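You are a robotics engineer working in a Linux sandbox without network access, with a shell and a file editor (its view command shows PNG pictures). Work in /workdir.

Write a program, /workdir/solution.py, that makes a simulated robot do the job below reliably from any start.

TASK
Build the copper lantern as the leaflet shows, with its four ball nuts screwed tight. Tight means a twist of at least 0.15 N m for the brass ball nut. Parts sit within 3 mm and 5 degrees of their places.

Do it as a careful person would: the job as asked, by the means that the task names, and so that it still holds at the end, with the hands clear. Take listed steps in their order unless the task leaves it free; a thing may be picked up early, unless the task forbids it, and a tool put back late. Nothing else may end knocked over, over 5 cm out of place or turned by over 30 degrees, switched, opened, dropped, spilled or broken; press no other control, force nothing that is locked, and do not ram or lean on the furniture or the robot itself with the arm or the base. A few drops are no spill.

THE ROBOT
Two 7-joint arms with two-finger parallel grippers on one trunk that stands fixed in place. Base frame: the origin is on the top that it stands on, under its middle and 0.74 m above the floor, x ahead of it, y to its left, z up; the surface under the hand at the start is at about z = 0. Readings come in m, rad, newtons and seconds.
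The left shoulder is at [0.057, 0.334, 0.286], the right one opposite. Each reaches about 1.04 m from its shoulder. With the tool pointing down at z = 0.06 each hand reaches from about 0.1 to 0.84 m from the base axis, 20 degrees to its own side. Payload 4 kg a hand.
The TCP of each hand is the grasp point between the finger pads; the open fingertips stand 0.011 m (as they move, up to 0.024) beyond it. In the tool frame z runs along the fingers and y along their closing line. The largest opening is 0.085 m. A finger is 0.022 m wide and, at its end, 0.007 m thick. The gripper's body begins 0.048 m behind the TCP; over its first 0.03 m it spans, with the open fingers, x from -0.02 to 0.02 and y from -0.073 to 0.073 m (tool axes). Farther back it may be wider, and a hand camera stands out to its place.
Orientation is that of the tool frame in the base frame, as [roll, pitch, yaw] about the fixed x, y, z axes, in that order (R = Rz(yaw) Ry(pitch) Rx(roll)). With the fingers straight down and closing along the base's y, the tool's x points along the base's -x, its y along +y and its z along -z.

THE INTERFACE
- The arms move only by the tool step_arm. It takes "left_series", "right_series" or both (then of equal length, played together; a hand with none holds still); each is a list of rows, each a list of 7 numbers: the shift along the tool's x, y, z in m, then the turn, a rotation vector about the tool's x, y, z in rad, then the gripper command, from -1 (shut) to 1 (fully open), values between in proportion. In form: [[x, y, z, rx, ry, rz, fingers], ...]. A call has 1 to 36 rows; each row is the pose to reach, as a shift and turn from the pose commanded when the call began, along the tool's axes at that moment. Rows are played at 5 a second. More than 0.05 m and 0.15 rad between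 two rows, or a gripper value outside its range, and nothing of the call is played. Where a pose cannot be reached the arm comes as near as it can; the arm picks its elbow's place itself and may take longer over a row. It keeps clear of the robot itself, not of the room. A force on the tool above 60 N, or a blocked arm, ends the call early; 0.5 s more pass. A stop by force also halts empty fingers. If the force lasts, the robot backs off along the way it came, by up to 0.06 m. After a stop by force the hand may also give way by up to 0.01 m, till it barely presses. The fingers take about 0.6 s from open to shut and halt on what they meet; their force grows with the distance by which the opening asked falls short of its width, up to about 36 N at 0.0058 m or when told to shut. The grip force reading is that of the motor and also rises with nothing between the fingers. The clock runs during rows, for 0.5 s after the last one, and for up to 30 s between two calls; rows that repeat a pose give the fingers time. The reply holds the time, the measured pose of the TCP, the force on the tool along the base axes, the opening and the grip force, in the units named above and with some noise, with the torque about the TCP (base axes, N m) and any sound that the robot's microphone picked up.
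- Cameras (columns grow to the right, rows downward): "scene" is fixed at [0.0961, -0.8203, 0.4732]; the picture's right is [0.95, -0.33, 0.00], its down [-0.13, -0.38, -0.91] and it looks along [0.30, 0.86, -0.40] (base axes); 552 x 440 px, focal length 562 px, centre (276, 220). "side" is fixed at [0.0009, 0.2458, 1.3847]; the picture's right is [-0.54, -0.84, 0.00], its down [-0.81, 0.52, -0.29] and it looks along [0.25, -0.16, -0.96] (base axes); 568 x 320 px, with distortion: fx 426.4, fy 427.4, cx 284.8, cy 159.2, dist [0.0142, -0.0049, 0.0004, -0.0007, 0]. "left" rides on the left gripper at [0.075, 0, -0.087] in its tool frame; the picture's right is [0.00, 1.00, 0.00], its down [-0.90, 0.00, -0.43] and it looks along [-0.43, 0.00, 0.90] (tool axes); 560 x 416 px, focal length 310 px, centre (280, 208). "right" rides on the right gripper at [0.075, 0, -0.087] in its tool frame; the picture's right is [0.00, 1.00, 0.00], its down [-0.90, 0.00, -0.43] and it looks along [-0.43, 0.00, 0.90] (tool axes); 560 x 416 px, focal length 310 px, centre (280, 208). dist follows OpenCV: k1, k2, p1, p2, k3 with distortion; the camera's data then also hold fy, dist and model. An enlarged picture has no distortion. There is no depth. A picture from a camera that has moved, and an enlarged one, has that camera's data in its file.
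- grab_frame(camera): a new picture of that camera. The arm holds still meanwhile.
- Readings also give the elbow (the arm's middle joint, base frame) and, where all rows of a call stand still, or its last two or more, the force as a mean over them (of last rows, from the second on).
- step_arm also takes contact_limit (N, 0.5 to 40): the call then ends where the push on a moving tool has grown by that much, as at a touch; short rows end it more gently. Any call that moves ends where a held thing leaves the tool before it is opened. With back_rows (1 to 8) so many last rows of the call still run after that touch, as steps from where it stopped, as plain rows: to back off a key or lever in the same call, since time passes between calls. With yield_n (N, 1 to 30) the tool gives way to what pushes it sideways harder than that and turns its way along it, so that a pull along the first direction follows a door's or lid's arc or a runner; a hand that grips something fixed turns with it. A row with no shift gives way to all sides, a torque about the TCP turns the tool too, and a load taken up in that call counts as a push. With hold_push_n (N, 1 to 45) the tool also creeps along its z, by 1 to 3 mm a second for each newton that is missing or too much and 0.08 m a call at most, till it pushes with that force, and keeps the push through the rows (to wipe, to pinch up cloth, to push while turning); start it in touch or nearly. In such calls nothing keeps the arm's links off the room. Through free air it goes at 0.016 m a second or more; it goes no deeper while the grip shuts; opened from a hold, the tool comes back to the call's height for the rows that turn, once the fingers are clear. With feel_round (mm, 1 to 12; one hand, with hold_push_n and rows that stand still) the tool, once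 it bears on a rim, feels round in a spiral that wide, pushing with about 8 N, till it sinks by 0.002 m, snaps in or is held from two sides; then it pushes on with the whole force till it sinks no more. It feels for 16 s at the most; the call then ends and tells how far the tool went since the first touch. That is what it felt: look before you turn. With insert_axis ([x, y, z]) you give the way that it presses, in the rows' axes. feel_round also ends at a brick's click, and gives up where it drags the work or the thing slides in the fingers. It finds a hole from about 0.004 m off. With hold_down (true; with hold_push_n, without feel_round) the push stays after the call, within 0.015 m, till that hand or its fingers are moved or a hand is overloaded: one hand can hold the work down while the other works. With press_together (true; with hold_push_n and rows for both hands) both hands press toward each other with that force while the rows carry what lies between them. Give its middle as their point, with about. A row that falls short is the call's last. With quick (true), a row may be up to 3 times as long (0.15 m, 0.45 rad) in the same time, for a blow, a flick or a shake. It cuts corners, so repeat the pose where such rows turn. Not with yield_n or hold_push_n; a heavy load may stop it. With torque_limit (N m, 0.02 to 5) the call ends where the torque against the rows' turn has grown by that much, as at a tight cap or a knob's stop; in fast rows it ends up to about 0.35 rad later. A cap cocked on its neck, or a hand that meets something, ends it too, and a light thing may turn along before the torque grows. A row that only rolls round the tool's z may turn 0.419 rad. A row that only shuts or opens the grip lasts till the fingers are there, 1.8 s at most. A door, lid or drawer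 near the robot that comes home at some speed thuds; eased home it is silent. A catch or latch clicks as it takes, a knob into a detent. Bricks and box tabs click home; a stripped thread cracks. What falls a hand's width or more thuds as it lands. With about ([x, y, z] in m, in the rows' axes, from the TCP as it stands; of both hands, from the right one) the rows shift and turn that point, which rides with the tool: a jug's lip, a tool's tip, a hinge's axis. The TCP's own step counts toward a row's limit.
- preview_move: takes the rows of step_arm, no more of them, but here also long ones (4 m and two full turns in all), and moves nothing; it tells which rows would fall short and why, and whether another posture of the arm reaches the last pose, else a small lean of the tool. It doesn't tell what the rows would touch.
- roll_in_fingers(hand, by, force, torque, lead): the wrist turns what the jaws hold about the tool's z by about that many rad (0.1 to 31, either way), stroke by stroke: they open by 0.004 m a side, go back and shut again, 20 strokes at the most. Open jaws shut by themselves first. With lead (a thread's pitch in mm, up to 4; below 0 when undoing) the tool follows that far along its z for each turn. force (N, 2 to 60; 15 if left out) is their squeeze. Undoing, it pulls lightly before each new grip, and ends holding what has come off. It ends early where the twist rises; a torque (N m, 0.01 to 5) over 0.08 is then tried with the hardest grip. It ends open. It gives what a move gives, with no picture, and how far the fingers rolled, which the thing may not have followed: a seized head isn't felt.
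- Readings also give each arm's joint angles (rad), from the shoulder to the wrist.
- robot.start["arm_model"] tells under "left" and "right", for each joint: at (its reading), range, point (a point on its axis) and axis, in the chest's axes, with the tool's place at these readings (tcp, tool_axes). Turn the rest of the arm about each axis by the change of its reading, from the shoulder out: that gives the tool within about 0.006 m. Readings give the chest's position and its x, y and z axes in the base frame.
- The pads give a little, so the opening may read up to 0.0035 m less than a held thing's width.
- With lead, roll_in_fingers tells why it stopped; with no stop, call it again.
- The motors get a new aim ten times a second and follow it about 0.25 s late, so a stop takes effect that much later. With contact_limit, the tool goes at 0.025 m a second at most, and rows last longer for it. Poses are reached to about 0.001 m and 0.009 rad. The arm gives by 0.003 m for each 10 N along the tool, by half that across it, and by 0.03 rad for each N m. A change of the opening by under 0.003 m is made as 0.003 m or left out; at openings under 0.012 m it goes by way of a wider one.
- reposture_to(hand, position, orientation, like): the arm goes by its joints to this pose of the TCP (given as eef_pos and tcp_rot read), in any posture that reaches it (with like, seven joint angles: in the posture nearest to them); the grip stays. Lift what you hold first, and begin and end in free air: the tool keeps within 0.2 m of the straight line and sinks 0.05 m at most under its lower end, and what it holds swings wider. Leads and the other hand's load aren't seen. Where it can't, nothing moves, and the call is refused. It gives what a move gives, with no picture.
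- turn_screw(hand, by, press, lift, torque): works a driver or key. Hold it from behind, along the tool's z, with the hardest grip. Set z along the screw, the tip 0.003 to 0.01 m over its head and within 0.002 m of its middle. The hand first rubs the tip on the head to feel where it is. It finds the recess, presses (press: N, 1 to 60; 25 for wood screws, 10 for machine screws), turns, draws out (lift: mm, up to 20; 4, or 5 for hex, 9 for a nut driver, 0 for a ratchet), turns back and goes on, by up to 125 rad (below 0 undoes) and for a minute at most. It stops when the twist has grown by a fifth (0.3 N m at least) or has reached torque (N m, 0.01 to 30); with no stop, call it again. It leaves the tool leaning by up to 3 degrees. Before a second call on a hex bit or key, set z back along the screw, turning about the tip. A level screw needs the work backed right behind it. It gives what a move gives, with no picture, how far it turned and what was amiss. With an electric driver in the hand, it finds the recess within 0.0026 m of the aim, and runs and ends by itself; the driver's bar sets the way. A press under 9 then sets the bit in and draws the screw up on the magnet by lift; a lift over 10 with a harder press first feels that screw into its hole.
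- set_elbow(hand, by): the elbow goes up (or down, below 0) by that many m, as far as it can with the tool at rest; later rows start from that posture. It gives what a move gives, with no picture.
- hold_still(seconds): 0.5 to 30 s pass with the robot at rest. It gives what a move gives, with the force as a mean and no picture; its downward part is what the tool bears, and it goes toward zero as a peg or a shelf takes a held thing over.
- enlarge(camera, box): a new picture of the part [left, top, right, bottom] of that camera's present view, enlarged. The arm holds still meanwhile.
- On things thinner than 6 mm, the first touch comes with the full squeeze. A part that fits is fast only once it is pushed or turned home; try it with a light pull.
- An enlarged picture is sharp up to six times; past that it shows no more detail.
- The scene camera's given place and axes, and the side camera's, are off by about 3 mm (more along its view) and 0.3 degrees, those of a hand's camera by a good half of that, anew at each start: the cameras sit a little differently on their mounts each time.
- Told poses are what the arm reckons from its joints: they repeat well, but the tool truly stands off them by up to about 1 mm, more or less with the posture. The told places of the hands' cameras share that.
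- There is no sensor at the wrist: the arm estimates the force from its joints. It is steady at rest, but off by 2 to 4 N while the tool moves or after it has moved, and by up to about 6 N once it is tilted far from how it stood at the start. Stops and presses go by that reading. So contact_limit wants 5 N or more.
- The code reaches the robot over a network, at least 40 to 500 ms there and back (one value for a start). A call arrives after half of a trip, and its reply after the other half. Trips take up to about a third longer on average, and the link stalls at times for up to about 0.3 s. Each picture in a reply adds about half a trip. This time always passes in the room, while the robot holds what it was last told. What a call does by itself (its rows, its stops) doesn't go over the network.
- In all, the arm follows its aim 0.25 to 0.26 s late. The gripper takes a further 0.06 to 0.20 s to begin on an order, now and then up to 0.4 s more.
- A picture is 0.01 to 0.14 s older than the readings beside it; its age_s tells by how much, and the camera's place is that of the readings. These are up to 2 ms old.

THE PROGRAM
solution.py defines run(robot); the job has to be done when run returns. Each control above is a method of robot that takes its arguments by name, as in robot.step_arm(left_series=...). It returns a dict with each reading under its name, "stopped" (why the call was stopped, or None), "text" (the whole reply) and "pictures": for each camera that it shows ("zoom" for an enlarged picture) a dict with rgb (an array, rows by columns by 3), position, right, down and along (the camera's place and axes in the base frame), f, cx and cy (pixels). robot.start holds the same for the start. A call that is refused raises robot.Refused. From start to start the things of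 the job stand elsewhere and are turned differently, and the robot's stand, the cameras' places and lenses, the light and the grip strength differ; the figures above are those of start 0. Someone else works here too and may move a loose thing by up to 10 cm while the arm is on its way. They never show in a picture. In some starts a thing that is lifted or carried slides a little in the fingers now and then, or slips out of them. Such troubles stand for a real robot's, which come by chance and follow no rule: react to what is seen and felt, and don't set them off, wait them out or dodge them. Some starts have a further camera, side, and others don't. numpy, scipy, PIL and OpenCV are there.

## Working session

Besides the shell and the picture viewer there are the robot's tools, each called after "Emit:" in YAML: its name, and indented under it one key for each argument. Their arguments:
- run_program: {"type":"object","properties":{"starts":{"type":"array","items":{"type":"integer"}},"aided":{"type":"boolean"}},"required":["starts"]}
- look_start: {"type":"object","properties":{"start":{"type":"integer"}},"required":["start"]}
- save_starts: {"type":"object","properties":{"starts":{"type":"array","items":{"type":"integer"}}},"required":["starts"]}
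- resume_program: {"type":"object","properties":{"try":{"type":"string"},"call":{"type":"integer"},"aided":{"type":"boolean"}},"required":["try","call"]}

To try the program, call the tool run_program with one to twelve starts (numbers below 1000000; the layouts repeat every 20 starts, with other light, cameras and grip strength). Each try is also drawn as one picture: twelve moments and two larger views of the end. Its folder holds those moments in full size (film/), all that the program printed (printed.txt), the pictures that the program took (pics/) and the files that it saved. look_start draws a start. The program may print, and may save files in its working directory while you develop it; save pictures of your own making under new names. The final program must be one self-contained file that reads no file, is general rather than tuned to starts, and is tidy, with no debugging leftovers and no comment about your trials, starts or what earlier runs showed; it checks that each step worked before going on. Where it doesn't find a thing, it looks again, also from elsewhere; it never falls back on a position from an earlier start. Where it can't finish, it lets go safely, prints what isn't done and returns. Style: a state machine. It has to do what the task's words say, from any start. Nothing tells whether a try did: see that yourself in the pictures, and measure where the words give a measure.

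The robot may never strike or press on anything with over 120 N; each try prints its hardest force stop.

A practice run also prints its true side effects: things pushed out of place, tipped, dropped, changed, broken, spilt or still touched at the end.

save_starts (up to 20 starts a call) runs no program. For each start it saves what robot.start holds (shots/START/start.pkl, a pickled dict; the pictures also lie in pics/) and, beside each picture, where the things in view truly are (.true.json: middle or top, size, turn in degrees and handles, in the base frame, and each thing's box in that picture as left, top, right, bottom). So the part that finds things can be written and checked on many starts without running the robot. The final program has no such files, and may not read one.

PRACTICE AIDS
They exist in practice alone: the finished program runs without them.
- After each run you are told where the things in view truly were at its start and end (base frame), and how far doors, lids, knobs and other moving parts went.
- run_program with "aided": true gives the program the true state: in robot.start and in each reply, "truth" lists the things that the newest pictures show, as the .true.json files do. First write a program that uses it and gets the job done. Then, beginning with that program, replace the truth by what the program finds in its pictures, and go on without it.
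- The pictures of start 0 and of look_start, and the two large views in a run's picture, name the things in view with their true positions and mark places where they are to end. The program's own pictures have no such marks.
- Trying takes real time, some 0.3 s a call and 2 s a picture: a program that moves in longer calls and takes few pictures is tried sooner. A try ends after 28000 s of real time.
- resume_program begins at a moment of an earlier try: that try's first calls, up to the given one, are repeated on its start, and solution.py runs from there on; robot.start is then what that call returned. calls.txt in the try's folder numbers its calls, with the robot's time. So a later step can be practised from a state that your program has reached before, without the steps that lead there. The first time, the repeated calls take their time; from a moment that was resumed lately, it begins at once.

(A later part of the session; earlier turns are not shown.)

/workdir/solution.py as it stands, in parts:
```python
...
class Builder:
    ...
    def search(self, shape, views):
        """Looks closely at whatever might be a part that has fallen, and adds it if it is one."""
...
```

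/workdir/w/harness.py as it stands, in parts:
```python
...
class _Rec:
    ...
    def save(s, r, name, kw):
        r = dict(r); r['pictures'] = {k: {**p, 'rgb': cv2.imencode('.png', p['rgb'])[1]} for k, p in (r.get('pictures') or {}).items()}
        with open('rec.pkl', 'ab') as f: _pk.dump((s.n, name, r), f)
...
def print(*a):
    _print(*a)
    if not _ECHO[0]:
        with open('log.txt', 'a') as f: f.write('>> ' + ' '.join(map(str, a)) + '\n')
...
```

```bash
cd /workdir && grep -n -E 'def |^class |^[A-Z_]+ *=' solution.py | sed -n 1,220p | cut -c1-140; echo; for s in 166 173 174 175; do echo == $s; ls runs/032_start$s/pics | grep png | tr '\n' ' ' | cut -c1-3000; echo; ls runs/032_start$s/film | tr '\n' ' '; echo; done
```

```text
15:MM = 0.001
16:UP = np.array([0.0, 0.0, 1.0])
17:QUARTERS = [k * np.pi / 2 for k in range(4)]
20:class Trouble(Exception):
26:def pose(position=(0, 0, 0), turn=(0, 0, 0)):
33:def upright(x=0.0, y=0.0, z=0.0, yaw=0.0):
37:def inv(T):
44:def apply(T, points):
48:def shifted(T, by):
54:def raised(T, by):
58:def turn_of(T):
62:def yaw_of(T):
66:def level(T):
70:def grounded(T):
74:def tilt_of(T):
78:def bearing(T):
83:def wrap(angle, period=2 * np.pi):
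87:def norm(v):
91:def unit(v):
95:def apart(A, B):
102:class Solid:
105:    def __init__(self, corners):
112:    def gap(self, points):
116:    def hides(self, eye, points, grown):
125:    def skin(self, spacing):
135:def block(half_x, half_y, low, high, at=(0, 0)):
140:def drum(radius, low, high, at=(0, 0), top_at=None):
148:def line(a, b, count, radius=0.0):
154:def ring(radius, z, count, at=(0, 0)):
160:def rectangle(half_x, half_y, z, counts, at=(0, 0)):
167:def tube(radius, low, high, count, at=(0, 0)):
171:def dome(radius, z, count):
177:def placed(edge, T):
181:def round_spots(radius, z, count=4):
185:class Shape:
192:    def __init__(self, name, bold, fine, solids, period=0.0, colour=None, spots=None, stored_at=0):
203:    def toppled(self, tilt, outline):
218:RODS = [(52, 52), (-52, 52), (-52, -52), (52, -52)]
220:BASE = Shape(
232:ROD_TIP = Shape("rod tip", [ring(2, 145, 24), tube(3, 136.5, 143, 8)], [], [drum(3, 130, 144)])
234:HOLDER = Shape(
241:TEA_LIGHT = Shape(
246:POST = Shape(
254:PANE = Shape(
265:FRAME = Shape(
273:NUT = Shape(
279:VENTS = [placed(ring(3.05, 0, 6), upright(yaw=a) @ pose((21.95 * MM, y * MM, 29.8 * MM), (0, 0.905, 0)))
282:ROOF = Shape(
293:POSTURES = {shape: [shape] + [shape.toppled(tilt, np.vstack(edges)) for tilt in tilts] for shape, tilts, edges in (
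303:POST_RACK = Shape("post rack", [rectangle(52, 104.5, 10, (10, 18))], [],
305:PANE_RACK = Shape("pane rack", [rectangle(55, 100, 19, (10, 18))], [], [block(55, 100, 0, 19)], np.pi)
306:FRAME_REST = Shape("frame rest", [rectangle(8, 36, 12, (1, 14))], [],
310:STAND = ([drum(49, 0, 220, (60, y)) for y in (-330, 330)] + [drum(62, 220, 340, (60, y)) for y in (-330, 330)]
314:def fingertip_reach(opening):
319:def finger_solids(opening):
328:HAND_BODY = [block(20, 42, -100, -48), drum(39, -180, -96), block(12, 16, -121, -79, (-43, 0)),
334:def hand_skin(opening_mm):
342:def camera_pose(picture):
347:class Lens:
350:    def __init__(self, picture, tool):
357:class View:
360:    def __init__(self, picture, lens, tool, opening):
375:    def camera(self):
378:    def pixels(self, seen):
382:    def project(self, points):
385:    def scale(self, point):
389:    def sample(self, layer, pixels):
393:    def shows(self, pixels):
397:    def tints(self):
408:    def colour(self, name):
423:    def edge_field(self, blur):
434:    def trace(self, edges, poses):
449:    def unhidden(self, points, bodies):
459:    def faint(self):
463:    def nearest_edges(self, pixels, normals, reach):
481:class Match:
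484:    def __init__(self, T, share, count):
488:def own_body(shape, T):
492:def visible_edges(view, shape, edges, T, others):
496:def edge_scores(view, edges, poses, blur):
508:def moved_about(pivot, moves, T):
516:def fit(shape, start, views, doubt, others=(), pivot=None, first=None, reach=2 * MM, edges=None):
554:def peaks(points, scores, spacing, count):
563:def locate(shape, start, views, spans, doubt, others=(), pivot=None, step=1.0 * MM, edges=None):
581:def resting_doubt(shape):
586:def best_two(values):
591:def colour_share(view, shape, T, others=()):
600:def confirm(shape, poses, views, others=()):
610:def distinct(matches, count):
616:def detect(shape, views, places, others=(), count=1):
626:    def scores_at(yaw):
640:def coloured_places(shape, views, places, others):
653:def wick_votes(views, T):
663:def examine(shape, guess, views, others):
690:def calibrate(lens, views, T):
700:        def misses(x):
718:WIDEST = 0.085
719:LONGEST_CALL = 36
720:SETTLING_ROWS = 4
721:STEEP = np.radians(41)      # a greater lean takes the wrist through its straight position
722:PITCH = 1 * MM
725:def tool_pose(position, heading, lean=0.0):
730:def heading_of(tool):
734:def lean_of(tool):
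738:def plumb(tool):
742:def hanging(tool):
747:def blend(start, end, share):
751:def straight(start, end, stride=0.04):
757:def nearest_on(path, T):
766:def mismatch(A, B):
771:class Arm:
774:    def __init__(self, robot, side):
784:    def read(self, reply):
793:    def posture(self, tool):
805:    def strain(self, tool):
813:    def way(self, start, end):
826:        def between(share):
841:    def round_about(self, point):
848:    def can_follow(self, stations):
861:    def rows(self, path):
869:    def play(self, path, **options):
884:    def follow(self, path, **options):
889:    def settle_at(self, tool):
896:    def swing(self, tool):
906:    def slide(self, tool, stride=0.03):
911:    def nudge(self, by):
914:    def feel(self, path, force):
921:    def rise_to(self, z):
929:    def grip(self, opening):
933:    def roll(self, by, torque):
939:    def raise_elbow(self):
943:    def park(self):
956:    def reposture(self, tool):
964:    def look(self, points=None, margin=0.01):
981:ALL_ROUND = np.arange(24) * np.pi / 12
982:LEANS = np.radians([0, 10, -10, 20, -20, 30, -30, 40, -40])
983:CLEAR_HEIGHT = 0.175        # whatever travels keeps above this
984:THREAD = 6.5 * MM           # how far a nut runs down its rod
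985:THREAD_TURN = 2 * np.pi * THREAD / PITCH
988:class Job:
996:    def __init__(self, shape, seats, entry, width, grips, waist=0.0, squeeze=0.0, may_lean=True):
1004:    def across(self, width):
1011:    def grips(self, lean):
1019:def all_round(tip):
1023:LEAFLET = [
1034:JOBS = {job.shape: job for job in LEAFLET}
1039:TABLE_CORNER = np.array([-0.08, -0.8, 0.0])
1040:TABLE_CELLS = np.mgrid[-0.08:0.70:0.003, -0.8:0.62:0.003].reshape(2, -1).T
1042:FOUND = 0.45                # least share of a thing's edges that pictures from afar have to bear out
1043:CONFIRMED = 0.55            # the same for a single, close picture
1044:RACKS = {POST: POST_RACK, PANE: PANE_RACK, FRAME: FRAME_REST}
1045:SLOTS = {POST: [upright(-32 * MM, y * MM, POST.stored_at) for y in (-78, -26, 26, 78)],
1049:class Thing:
1052:    def __init__(self, shape, T):
1059:    def corners(self):
1063:    def toppled(self):
1066:    def gap(self, points):
1070:    def covers(self, cells, margin):
1076:def room_at(room, points):
1083:def crowding(gap):
1087:class World:
1090:    def __init__(self):
1096:    def all_of(self, shape):
1099:    def loose(self, shape):
1105:    def fitted(self, shape=None):
1108:    def free_seats(self, job):
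1111:    def next_job(self):
1114:    def lose(self, thing):
1119:    def bodies(self, but=()):
1122:    def move_base(self, T):
1127:    def lantern(self):
1139:    def match_seated(self, thing, view):
1149:    def places(self, shape):
1163:    def find_base(self, views):
1173:    def find_lantern(self, views):
1186:    def find_parts(self, views):
1201:    def find(self, shape, views, missing):
1218:    def find_rack(self, shape, matches, views):
1230:    def find_racked_panes(self, rack, views):
1250:    def find_frame_rest(self, T, views):
1252:        def bare(rest):
1260:    def suspects(self, shape, views):
1285:    def runs_through_pane(self, thing):
1290:    def map_room(self, views):
1316:    def tightness(self, tool, opening, taken):
1331:    def bumps_at(self, tool):
1337:DETOUR = 5                  # the cost of setting a part down on the way
1340:class Plan:
1343:    def __init__(self, cost, arm, thing, grip, goal, seat, job):
1348:def overhead(foot, grip):
1354:def viewpoint(foot, grip):
1360:def pad_spot(heights, leans):
1369:class Planner:
1372:    def __init__(self, world, arms, job):
1375:    def cost(self, arm, foot, grip, taken=None, job=None):
1389:    def plans(self, goals, lean, extra):
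1410:    def free_spots(self, arms, radius, reach=(0.3, 0.62)):
1421:    def staging_goals(self):
1429:    def tumbles(self, thing):
1453:    def shuffles(self, thing):
1471:    def setting_down(self, arm, thing, spot, grip, job, turned):
1483:    def rightings(self, thing, ways):
1498:    def proppings(self, pane):
1517:    def best_first(self):
1545:class State(enum.Enum):
1569:SURVEY_ROWS = {"left": (0.39, 0.22, 0.05, -0.12), "right": (-0.56, -0.39, -0.22, -0.05, 0.12)}
1570:HOVER = 6 * MM
1571:TIGHT = 0.24                # N m; well over what the leaflet asks, as the wrist's reading is rough
1572:MOST_LEAN = np.radians(1.5)
1573:RETRY_SHIFTS = np.array([(0, 0), (0, 0), (1, 0), (-1, 0), (0, 1), (0, -1), (2.5, 0), (-2.5, 0)]) * MM
1574:MOST_PLANS = 30
1575:MOST_REVISITS = 8
1576:MOST_SETBACKS = 20          # in a row, with no part fitted between them
1579:class Builder:
1582:    def __init__(self, robot):
1593:    def make_way_for(self, arm):
1598:    def survey_views(self):
1611:    def views_from(self, arm, tools, points):
1619:    def calibrate_cameras(self):
1626:    def close_views(self, place, size):

== 166
000_left.png 000_right.png 000_scene.png 000_side.png 013_zoom.png 015_zoom.png 018_zoom.png 020_zoom.png 024_zoom.png 027_zoom.png 029_zoom.png 032_zoom.png 034_zoom.png 037_zoom.png 040_zoom.png 043_zoom.png 046_zoom.png 051_zoom.png 053_zoom.png 056_zoom.png 059_zoom.png 063_zoom.png 068_zoom.png 073_zoom.png 075_zoom.png 076_zoom.png 080_zoom.png 083_zoom.png 088_zoom.png 089_zoom.png 094_zoom.png 099_zoom.png 103_zoom.png 106_zoom.png 107_zoom.png 110_zoom.png 114_zoom.png 118_zoom.png 119_zoom.png 123_zoom.png 127_zoom.png 131_zoom.png 133_zoom.png 134_zoom.png 140_zoom.png 144_zoom.png 145_zoom.png 149_zoom.png 153_zoom.png 157_zoom.png 159_zoom.png 160_zoom.png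 166_zoom.png 170_zoom.png 171_zoom.png 176_zoom.png 180_zoom.png 185_zoom.png 187_zoom.png 188_zoom.png 194_zoom.png 198_zoom.png 199_zoom.png 202_zoom.png 207_zoom.png 211_zoom.png 213_zoom.png 214_zoom.png 220_zoom.png 224_zoom.png 225_zoom.png 228_zoom.png 233_zoom.png 237_zoom.png 239_zoom.png 240_zoom.png 244_zoom.png 248_zoom.png 252_zoom.png 253_zoom.png 257_zoom.png 262_zoom.png 266_zoom.png 268_zoom.png 269_zoom.png 273_zoom.png 277_zoom.png 281_zoom.png 282_zoom.png 285_zoom.png 289_zoom.png 294_zoom.png 296_zoom.png 297_zoom.png 300_zoom.png 303_zoom.png 307_zoom.png 308_zoom.png 312_zoom.png 316_zoom.png 319_zoom.png 321_zoom.png 322_zoom.png 327_zoom.png 330_zoom.png 334_zoom.png 335_zoom.png 338_zoom.png 342_zoom.png 347_zoom.png 349_zoom.png 350_zoom.png 354_zoom.png 358_zoom.png 359_zoom.png 362_zoom.png 367_zoom.png 371_zoom.png 373_zoom.png 374_zoom.png 375_zoom.png 379_zoom.png 387_zoom.png 388_zoom.png 397_zoom.png 401_zoom.png 404_zoom.png 406_zoom.png 407_zoom.png 408_zoom.png 412_zoom.png 420_zoom.png 421_zoom.png 426_zoom.png 430_zoom.png 434_zoom.png 436_zoom.png 437_zoom.png 438_zoom.png 442_zoom.png 450_zoom.png 451_zoom.png 459_zoom.png 463_zoom.png 467_zoom.png 469_zoom.png 470_zoom.png 471_zoom.png 476_zoom.png 484_zoom.png 485_zoom.png 490_zoom.png 494_zoom.png 498_zoom.png 500_zoom.png 501_zoom.png 506_zoom.png 510_zoom.png 511_zoom.png 

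00_0s.png 01_48s.png 02_89s.png 03_147s.png 04_220s.png 05_321s.png 06_397s.png 07_566s.png 08_831s.png 09_1141s.png 10_1425s.png 11_1739s.png 
== 173
000_left.png 000_right.png 000_scene.png 000_side.png 011_zoom.png 013_zoom.png 016_zoom.png 018_zoom.png 022_zoom.png 025_zoom.png 027_zoom.png 030_zoom.png 032_zoom.png 035_zoom.png 037_zoom.png 040_zoom.png 042_zoom.png 048_zoom.png 050_zoom.png 053_zoom.png 055_zoom.png 059_zoom.png 064_zoom.png 069_zoom.png 071_zoom.png 072_zoom.png 076_zoom.png 079_zoom.png 084_zoom.png 085_zoom.png 090_zoom.png 095_zoom.png 100_zoom.png 102_zoom.png 104_zoom.png 107_zoom.png 110_zoom.png 112_zoom.png 115_zoom.png 117_zoom.png 120_zoom.png 127_zoom.png 132_zoom.png 135_zoom.png 137_zoom.png 138_zoom.png 142_zoom.png 145_zoom.png 149_zoom.png 150_zoom.png 154_zoom.png 159_zoom.png 163_zoom.png 165_zoom.png 166_zoom.png 173_zoom.png 177_zoom.png 178_zoom.png 181_zoom.png 186_zoom.png 190_zoom.png 192_zoom.png 193_zoom.png 199_zoom.png 203_zoom.png 204_zoom.png 207_zoom.png 212_zoom.png 216_zoom.png 218_zoom.png 219_zoom.png 226_zoom.png 230_zoom.png 231_zoom.png 234_zoom.png 239_zoom.png 243_zoom.png 245_zoom.png 246_zoom.png 252_zoom.png 256_zoom.png 257_zoom.png 261_zoom.png 266_zoom.png 270_zoom.png 272_zoom.png 273_zoom.png 277_zoom.png 281_zoom.png 285_zoom.png 286_zoom.png 291_zoom.png 296_zoom.png 300_zoom.png 302_zoom.png 303_zoom.png 306_zoom.png 309_zoom.png 314_zoom.png 315_zoom.png 319_zoom.png 323_zoom.png 327_zoom.png 330_zoom.png 331_zoom.png 335_zoom.png 338_zoom.png 342_zoom.png 343_zoom.png 350_zoom.png 354_zoom.png 358_zoom.png 360_zoom.png 361_zoom.png 365_zoom.png 369_zoom.png 373_zoom.png 374_zoom.png 379_zoom.png 383_zoom.png 386_zoom.png 389_zoom.png 390_zoom.png 395_zoom.png 399_zoom.png 400_zoom.png 405_zoom.png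 410_zoom.png 414_zoom.png 417_zoom.png 418_zoom.png 419_zoom.png 423_zoom.png 431_zoom.png 432_zoom.png 436_zoom.png 440_zoom.png 444_zoom.png 446_zoom.png 447_zoom.png 448_zoom.png 453_zoom.png 461_zoom.png 462_zoom.png 470_zoom.png 474_zoom.png 478_zoom.png 481_zoom.png 497_zoom.png 501_zoom.png 504_zoom.png 506_zoom.png 507_zoom.png 508_zoom.png 513_zoom.png 521_zoom.png 522_zoom.png 525_zoom.png 529_zoom.png 532_zoom.png 534_zoom.png 545_zoom.png 549_zoom.png 553_zoom.png 556_zoom.png 557_zoom.png 558_zoom.png 562_zoom.png 569_zoom.png 570_zoom.png 577_zoom.png 581_zoom.png 590_zoom.png 593_zoom.png 595_zoom.png 597_zoom.png 600_zoom.png 602_zoom.png 604_zoom.png 606_zoom.png 608_zoom.png 610_zoom.png 612_zoom.png 614_zoom.png 616_zoom.png 620_zoom.png 624_zoom.png 627_zoom.png 629_zoom.png 630_zoom.png 634_zoom.png 638_zoom.png 639_zoom.png 

00_0s.png 01_37s.png 02_93s.png 03_167s.png 04_264s.png 05_380s.png 06_528s.png 07_735s.png 08_1148s.png 09_1367s.png 10_1712s.png 11_1951s.png 
== 174
000_left.png 000_right.png 000_scene.png 000_side.png 011_zoom.png 014_zoom.png 016_zoom.png 019_zoom.png 023_zoom.png 026_zoom.png 028_zoom.png 031_zoom.png 033_zoom.png 036_zoom.png 038_zoom.png 041_zoom.png 043_zoom.png 051_zoom.png 053_zoom.png 056_zoom.png 058_zoom.png 065_zoom.png 070_zoom.png 075_zoom.png 077_zoom.png 078_zoom.png 082_zoom.png 085_zoom.png 090_zoom.png 091_zoom.png 096_zoom.png 101_zoom.png 104_zoom.png 108_zoom.png 124_zoom.png 128_zoom.png 133_zoom.png 135_zoom.png 136_zoom.png 139_zoom.png 143_zoom.png 147_zoom.png 148_zoom.png 152_zoom.png 156_zoom.png 161_zoom.png 163_zoom.png 164_zoom.png 169_zoom.png 174_zoom.png 175_zoom.png 178_zoom.png 183_zoom.png 186_zoom.png 188_zoom.png 189_zoom.png 195_zoom.png 199_zoom.png 200_zoom.png 203_zoom.png 208_zoom.png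 211_zoom.png 213_zoom.png 214_zoom.png 220_zoom.png 224_zoom.png 225_zoom.png 228_zoom.png 232_zoom.png 236_zoom.png 238_zoom.png 239_zoom.png 245_zoom.png 250_zoom.png 251_zoom.png 254_zoom.png 258_zoom.png 263_zoom.png 265_zoom.png 266_zoom.png 269_zoom.png 272_zoom.png 276_zoom.png 277_zoom.png 283_zoom.png 287_zoom.png 291_zoom.png 293_zoom.png 294_zoom.png 299_zoom.png 302_zoom.png 306_zoom.png 307_zoom.png 310_zoom.png 315_zoom.png 318_zoom.png 320_zoom.png 321_zoom.png 324_zoom.png 327_zoom.png 332_zoom.png 333_zoom.png 336_zoom.png 340_zoom.png 343_zoom.png 345_zoom.png 346_zoom.png 350_zoom.png 353_zoom.png 357_zoom.png 358_zoom.png 362_zoom.png 366_zoom.png 371_zoom.png 374_zoom.png 375_zoom.png 379_zoom.png 383_zoom.png 384_zoom.png 390_zoom.png 394_zoom.png 398_zoom.png 400_zoom.png 401_zoom.png 402_zoom.png 406_zoom.png 415_zoom.png 416_zoom.png 419_zoom.png 423_zoom.png 426_zoom.png 428_zoom.png 429_zoom.png 430_zoom.png 434_zoom.png 442_zoom.png 443_zoom.png 449_zoom.png 453_zoom.png 456_zoom.png 458_zoom.png 459_zoom.png 460_zoom.png 465_zoom.png 473_zoom.png 474_zoom.png 478_zoom.png 482_zoom.png 486_zoom.png 489_zoom.png 490_zoom.png 491_zoom.png 495_zoom.png 504_zoom.png 505_zoom.png 510_zoom.png 514_zoom.png 518_zoom.png 520_zoom.png 521_zoom.png 525_zoom.png 529_zoom.png 530_zoom.png 

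00_0s.png 01_42s.png 02_91s.png 03_161s.png 04_238s.png 05_337s.png 06_468s.png 07_653s.png 08_1036s.png 09_1264s.png 10_1481s.png 11_1731s.png 
== 175
000_left.png 000_right.png 000_scene.png 000_side.png 010_zoom.png 013_zoom.png 015_zoom.png 018_zoom.png 022_zoom.png 025_zoom.png 027_zoom.png 030_zoom.png 032_zoom.png 035_zoom.png 037_zoom.png 040_zoom.png 042_zoom.png 047_zoom.png 049_zoom.png 052_zoom.png 054_zoom.png 059_zoom.png 064_zoom.png 069_zoom.png 071_zoom.png 072_zoom.png 077_zoom.png 080_zoom.png 085_zoom.png 086_zoom.png 090_zoom.png 095_zoom.png 099_zoom.png 102_zoom.png 103_zoom.png 106_zoom.png 110_zoom.png 114_zoom.png 115_zoom.png 120_zoom.png 125_zoom.png 129_zoom.png 131_zoom.png 132_zoom.png 138_zoom.png 143_zoom.png 144_zoom.png 147_zoom.png 152_zoom.png 156_zoom.png 158_zoom.png 159_zoom.png 165_zoom.png 170_zoom.png 171_zoom.png 176_zoom.png 181_zoom.png 184_zoom.png 186_zoom.png 187_zoom.png 194_zoom.png 198_zoom.png 199_zoom.png 204_zoom.png 208_zoom.png 212_zoom.png 215_zoom.png 216_zoom.png 222_zoom.png 227_zoom.png 228_zoom.png 233_zoom.png 238_zoom.png 241_zoom.png 243_zoom.png 244_zoom.png 248_zoom.png 252_zoom.png 256_zoom.png 257_zoom.png 260_zoom.png 264_zoom.png 269_zoom.png 271_zoom.png 272_zoom.png 275_zoom.png 280_zoom.png 281_zoom.png 285_zoom.png 288_zoom.png 292_zoom.png 293_zoom.png 296_zoom.png 300_zoom.png 305_zoom.png 307_zoom.png 308_zoom.png 311_zoom.png 314_zoom.png 319_zoom.png 320_zoom.png 323_zoom.png 327_zoom.png 330_zoom.png 332_zoom.png 333_zoom.png 338_zoom.png 341_zoom.png 345_zoom.png 346_zoom.png 349_zoom.png 353_zoom.png 358_zoom.png 360_zoom.png 361_zoom.png 365_zoom.png 369_zoom.png 370_zoom.png 375_zoom.png 380_zoom.png 383_zoom.png 385_zoom.png 386_zoom.png 387_zoom.png 391_zoom.png 399_zoom.png 400_zoom.png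 406_zoom.png 410_zoom.png 414_zoom.png 416_zoom.png 417_zoom.png 418_zoom.png 423_zoom.png 431_zoom.png 432_zoom.png 435_zoom.png 440_zoom.png 443_zoom.png 445_zoom.png 446_zoom.png 447_zoom.png 451_zoom.png 459_zoom.png 460_zoom.png 463_zoom.png 468_zoom.png 471_zoom.png 473_zoom.png 474_zoom.png 475_zoom.png 479_zoom.png 487_zoom.png 488_zoom.png 491_zoom.png 495_zoom.png 498_zoom.png 500_zoom.png 501_zoom.png 506_zoom.png 510_zoom.png 511_zoom.png 

00_0s.png 01_37s.png 02_78s.png 03_155s.png 04_225s.png 05_318s.png 06_405s.png 07_566s.png 08_866s.png 09_1237s.png 10_1378s.png 11_1632s.png 
```

View /workdir/runs/032_start173/film.png

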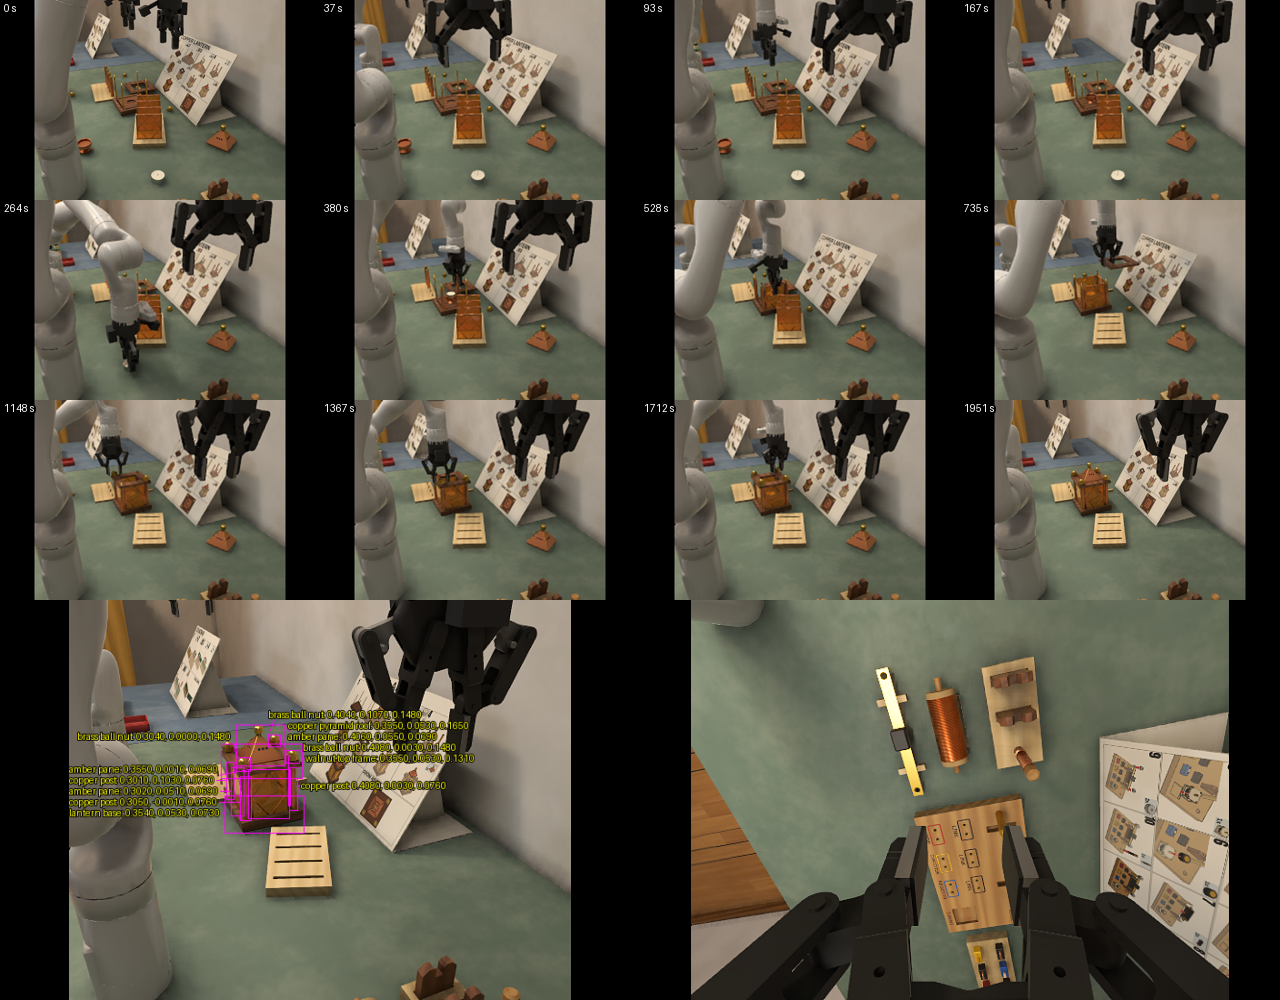

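```bash
cd /workdir && cat > w/last_look.py <<'E'
from PIL import Image, ImageDraw
def sheet(items, out, cols, w=320, h=240):
    rows=(len(items)+cols-1)//cols
    S=Image.new('RGB',(cols*w,rows*h))
    d=ImageDraw.Draw(S)
    for i,(s,n) in enumerate(items):
        im=Image.open(f'runs/032_start{s}/pics/{n:03d}_zoom.png').convert('RGB'); im.thumbnail((w,h))
        S.paste(im,((i%cols)*w,(i//cols)*h)); d.text(((i%cols)*w+4,(i//cols)*h+4),f'{s}:{n}',fill=(255,255,0))
    S.save(out)
sheet([(173,n) for n in (474,478,481,497,569,570,577,581,590,593,595,616,620,624,627,639)],'w/a.png',4)
sheet([(166,n) for n in (484,485,490,506)]+[(174,n) for n in (504,505,510,525)]+[(175,n) for n in (487,488,491,506)],'w/b.png',4,400,300)
E
python3 w/last_look.py; ls runs/032_start168/pics | grep png | tail -70 | tr '\n' ' '
```

```text
358_zoom.png 362_zoom.png 365_zoom.png 370_zoom.png 371_zoom.png 374_zoom.png 378_zoom.png 382_zoom.png 384_zoom.png 385_zoom.png 390_zoom.png 393_zoom.png 397_zoom.png 398_zoom.png 402_zoom.png 406_zoom.png 410_zoom.png 412_zoom.png 413_zoom.png 417_zoom.png 421_zoom.png 422_zoom.png 426_zoom.png 431_zoom.png 435_zoom.png 437_zoom.png 438_zoom.png 439_zoom.png 444_zoom.png 453_zoom.png 454_zoom.png 462_zoom.png 466_zoom.png 470_zoom.png 472_zoom.png 473_zoom.png 474_zoom.png 480_zoom.png 488_zoom.png 489_zoom.png 494_zoom.png 498_zoom.png 502_zoom.png 504_zoom.png 505_zoom.png 506_zoom.png 510_zoom.png 518_zoom.png 519_zoom.png 523_zoom.png 527_zoom.png 531_zoom.png 534_zoom.png 551_zoom.png 555_zoom.png 558_zoom.png 560_zoom.png 561_zoom.png 562_zoom.png 566_zoom.png 574_zoom.png 575_zoom.png 582_zoom.png 586_zoom.png 590_zoom.png 592_zoom.png 593_zoom.png 597_zoom.png 601_zoom.png 602_zoom.png 
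```

View /workdir/w/a.png

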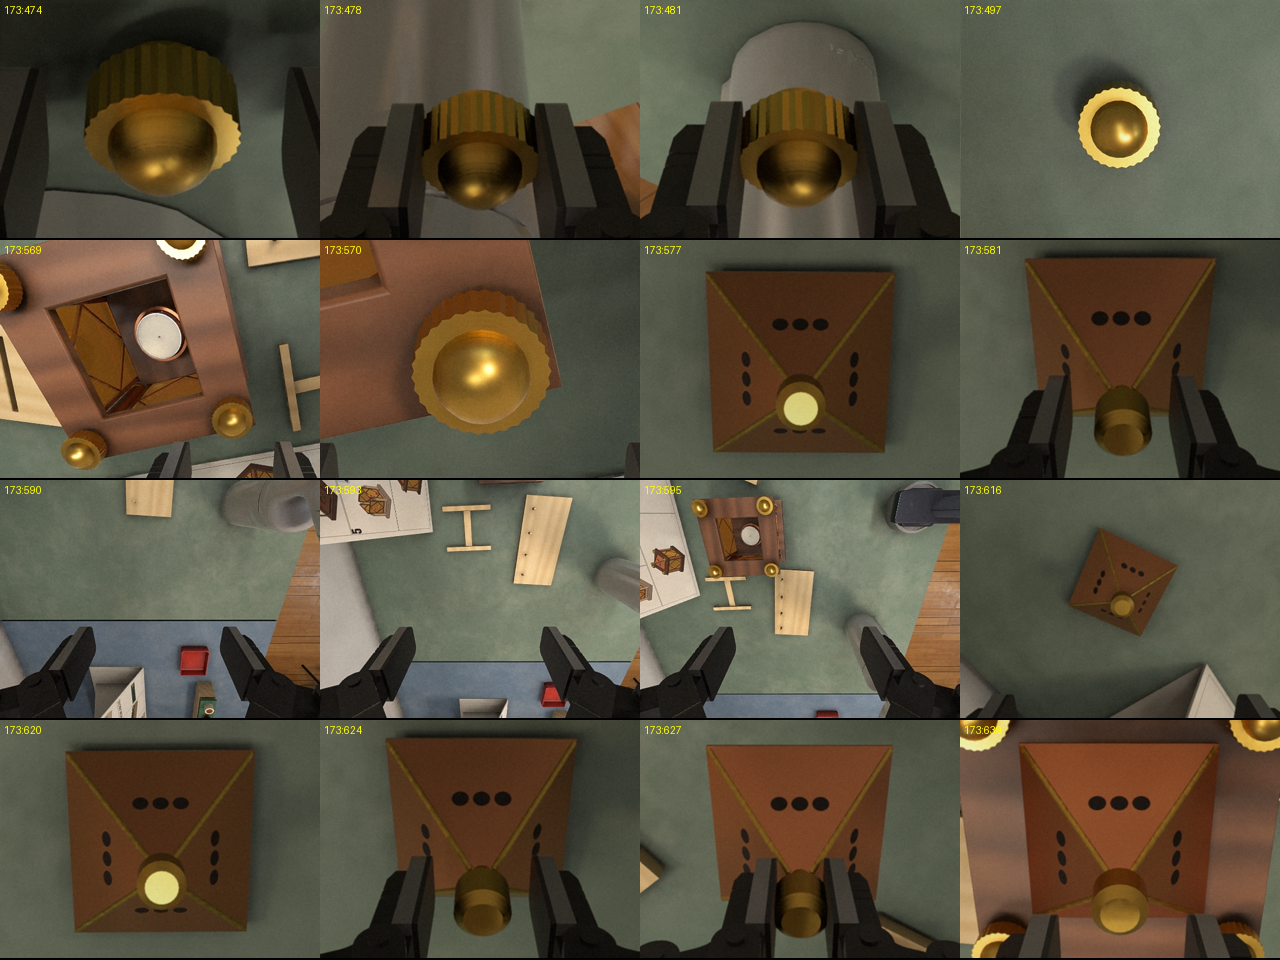

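View /workdir/w/b.png

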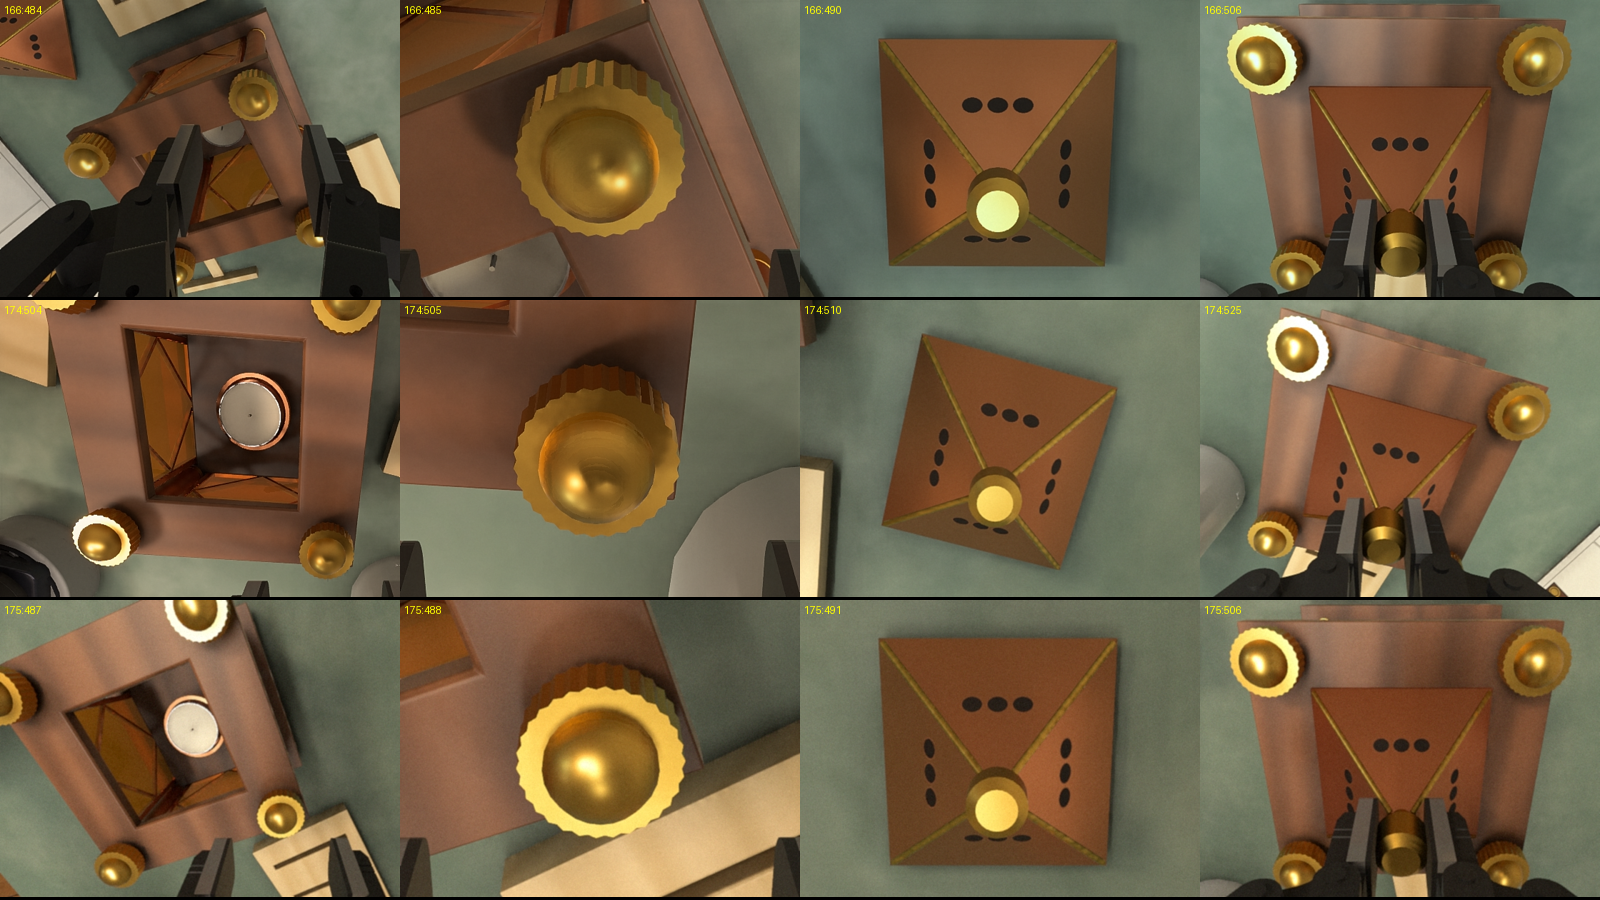

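```bash
cd /workdir && cat >> w/last_look.py <<'E'
import glob,re
ns=sorted(int(re.search(r'(\d+)_zoom.png',p).group(1)) for p in glob.glob('runs/032_start168/pics/*_zoom.png'))
sheet([(168,n) for n in ns if n>=50],'w/a.png',14,130,98)
print(ns)
E
python3 w/last_look.py; cmp solution.py w/final_v2.py && cmp solution.py runs/032_start175/solution.py && echo unchanged
```

```text
[10, 13, 15, 18, 22, 25, 27, 30, 32, 35, 38, 41, 44, 49, 52, 55, 57, 62, 67, 71, 73, 74, 78, 81, 86, 87, 92, 97, 101, 104, 105, 109, 113, 118, 119, 123, 128, 133, 135, 136, 142, 146, 147, 151, 155, 160, 163, 164, 171, 175, 176, 182, 186, 191, 193, 194, 201, 205, 206, 212, 216, 220, 223, 224, 229, 234, 235, 239, 243, 248, 250, 251, 254, 260, 261, 264, 267, 271, 272, 276, 280, 290, 292, 294, 296, 299, 301, 303, 306, 308, 310, 312, 314, 317, 320, 324, 328, 330, 331, 336, 339, 343, 344, 347, 352, 355, 357, 358, 362, 365, 370, 371, 374, 378, 382, 384, 385, 390, 393, 397, 398, 402, 406, 410, 412, 413, 417, 421, 422, 426, 431, 435, 437, 438, 439, 444, 453, 454, 462, 466, 470, 472, 473, 474, 480, 488, 489, 494, 498, 502, 504, 505, 506, 510, 518, 519, 523, 527, 531, 534, 551, 555, 558, 560, 561, 562, 566, 574, 575, 582, 586, 590, 592, 593, 597, 601, 602]
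unchanged
```

View /workdir/w/a.png

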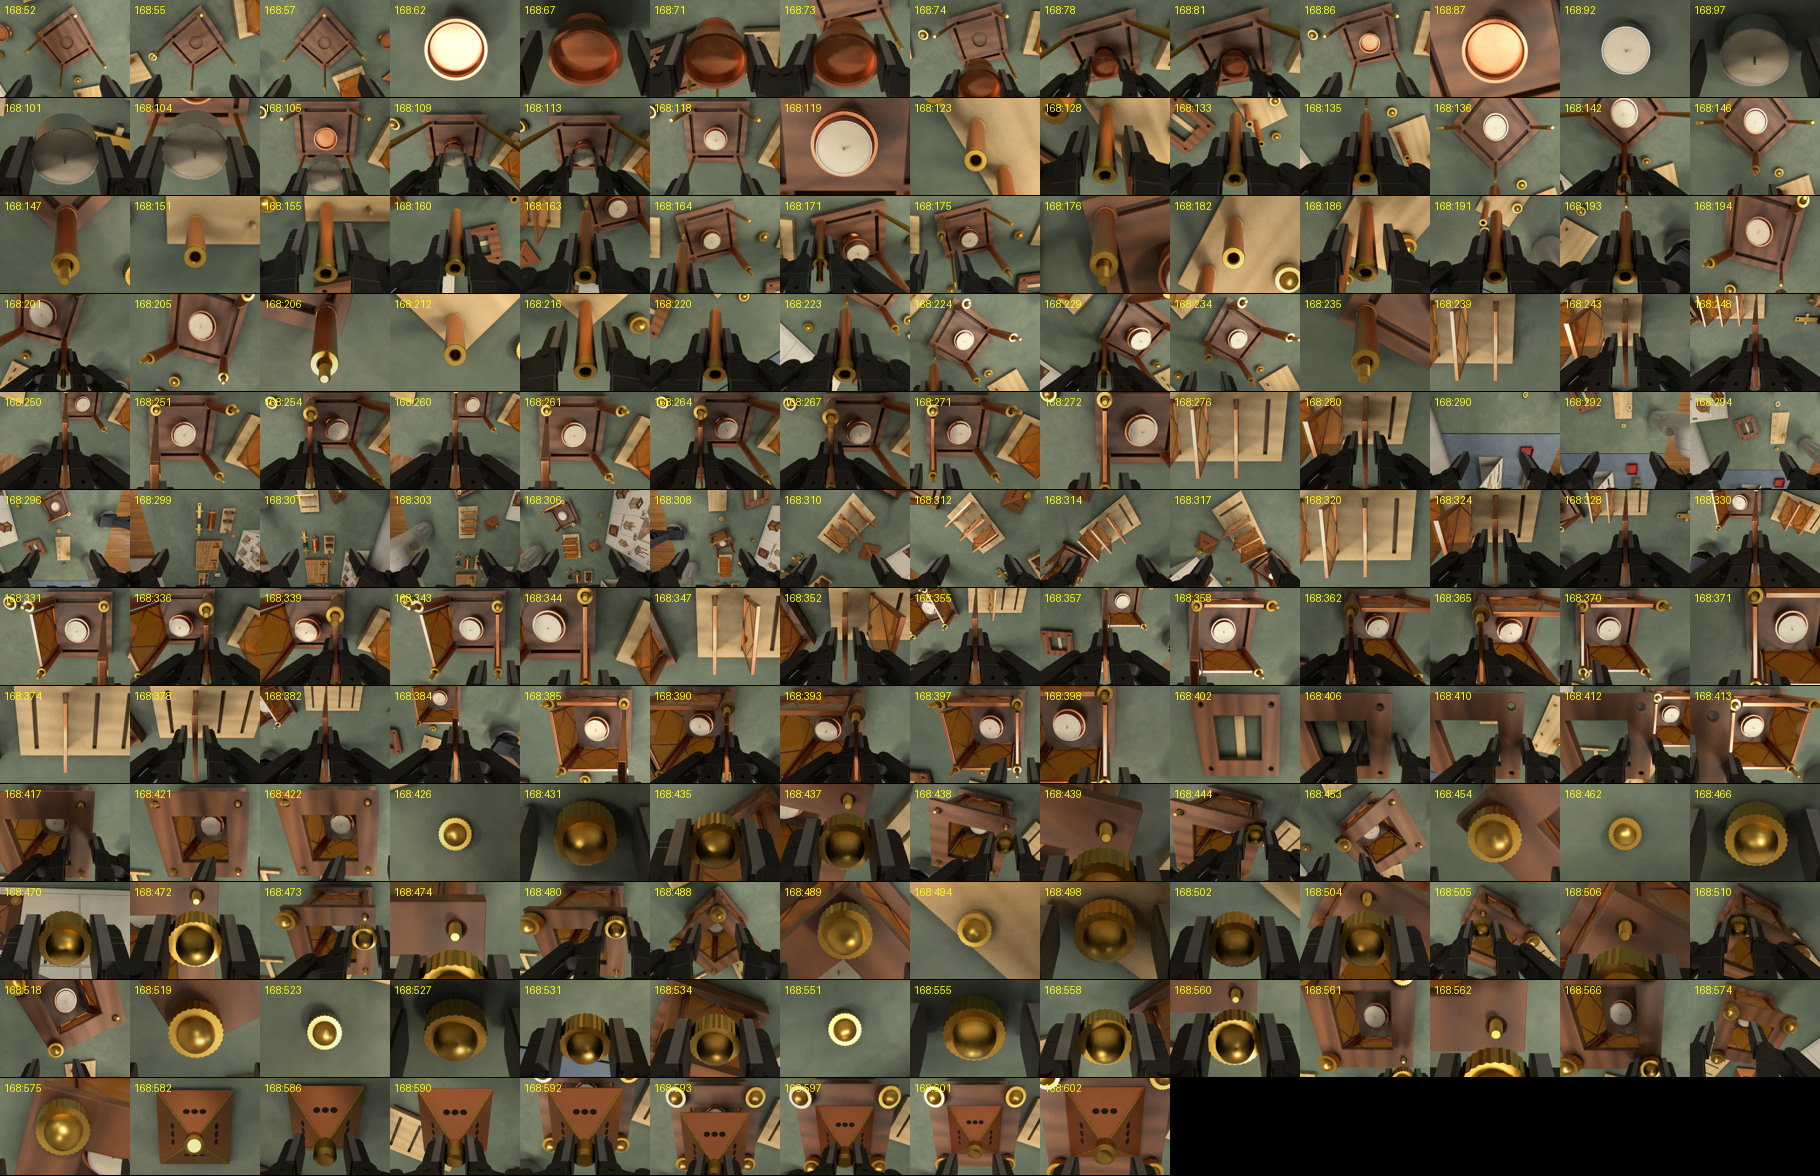

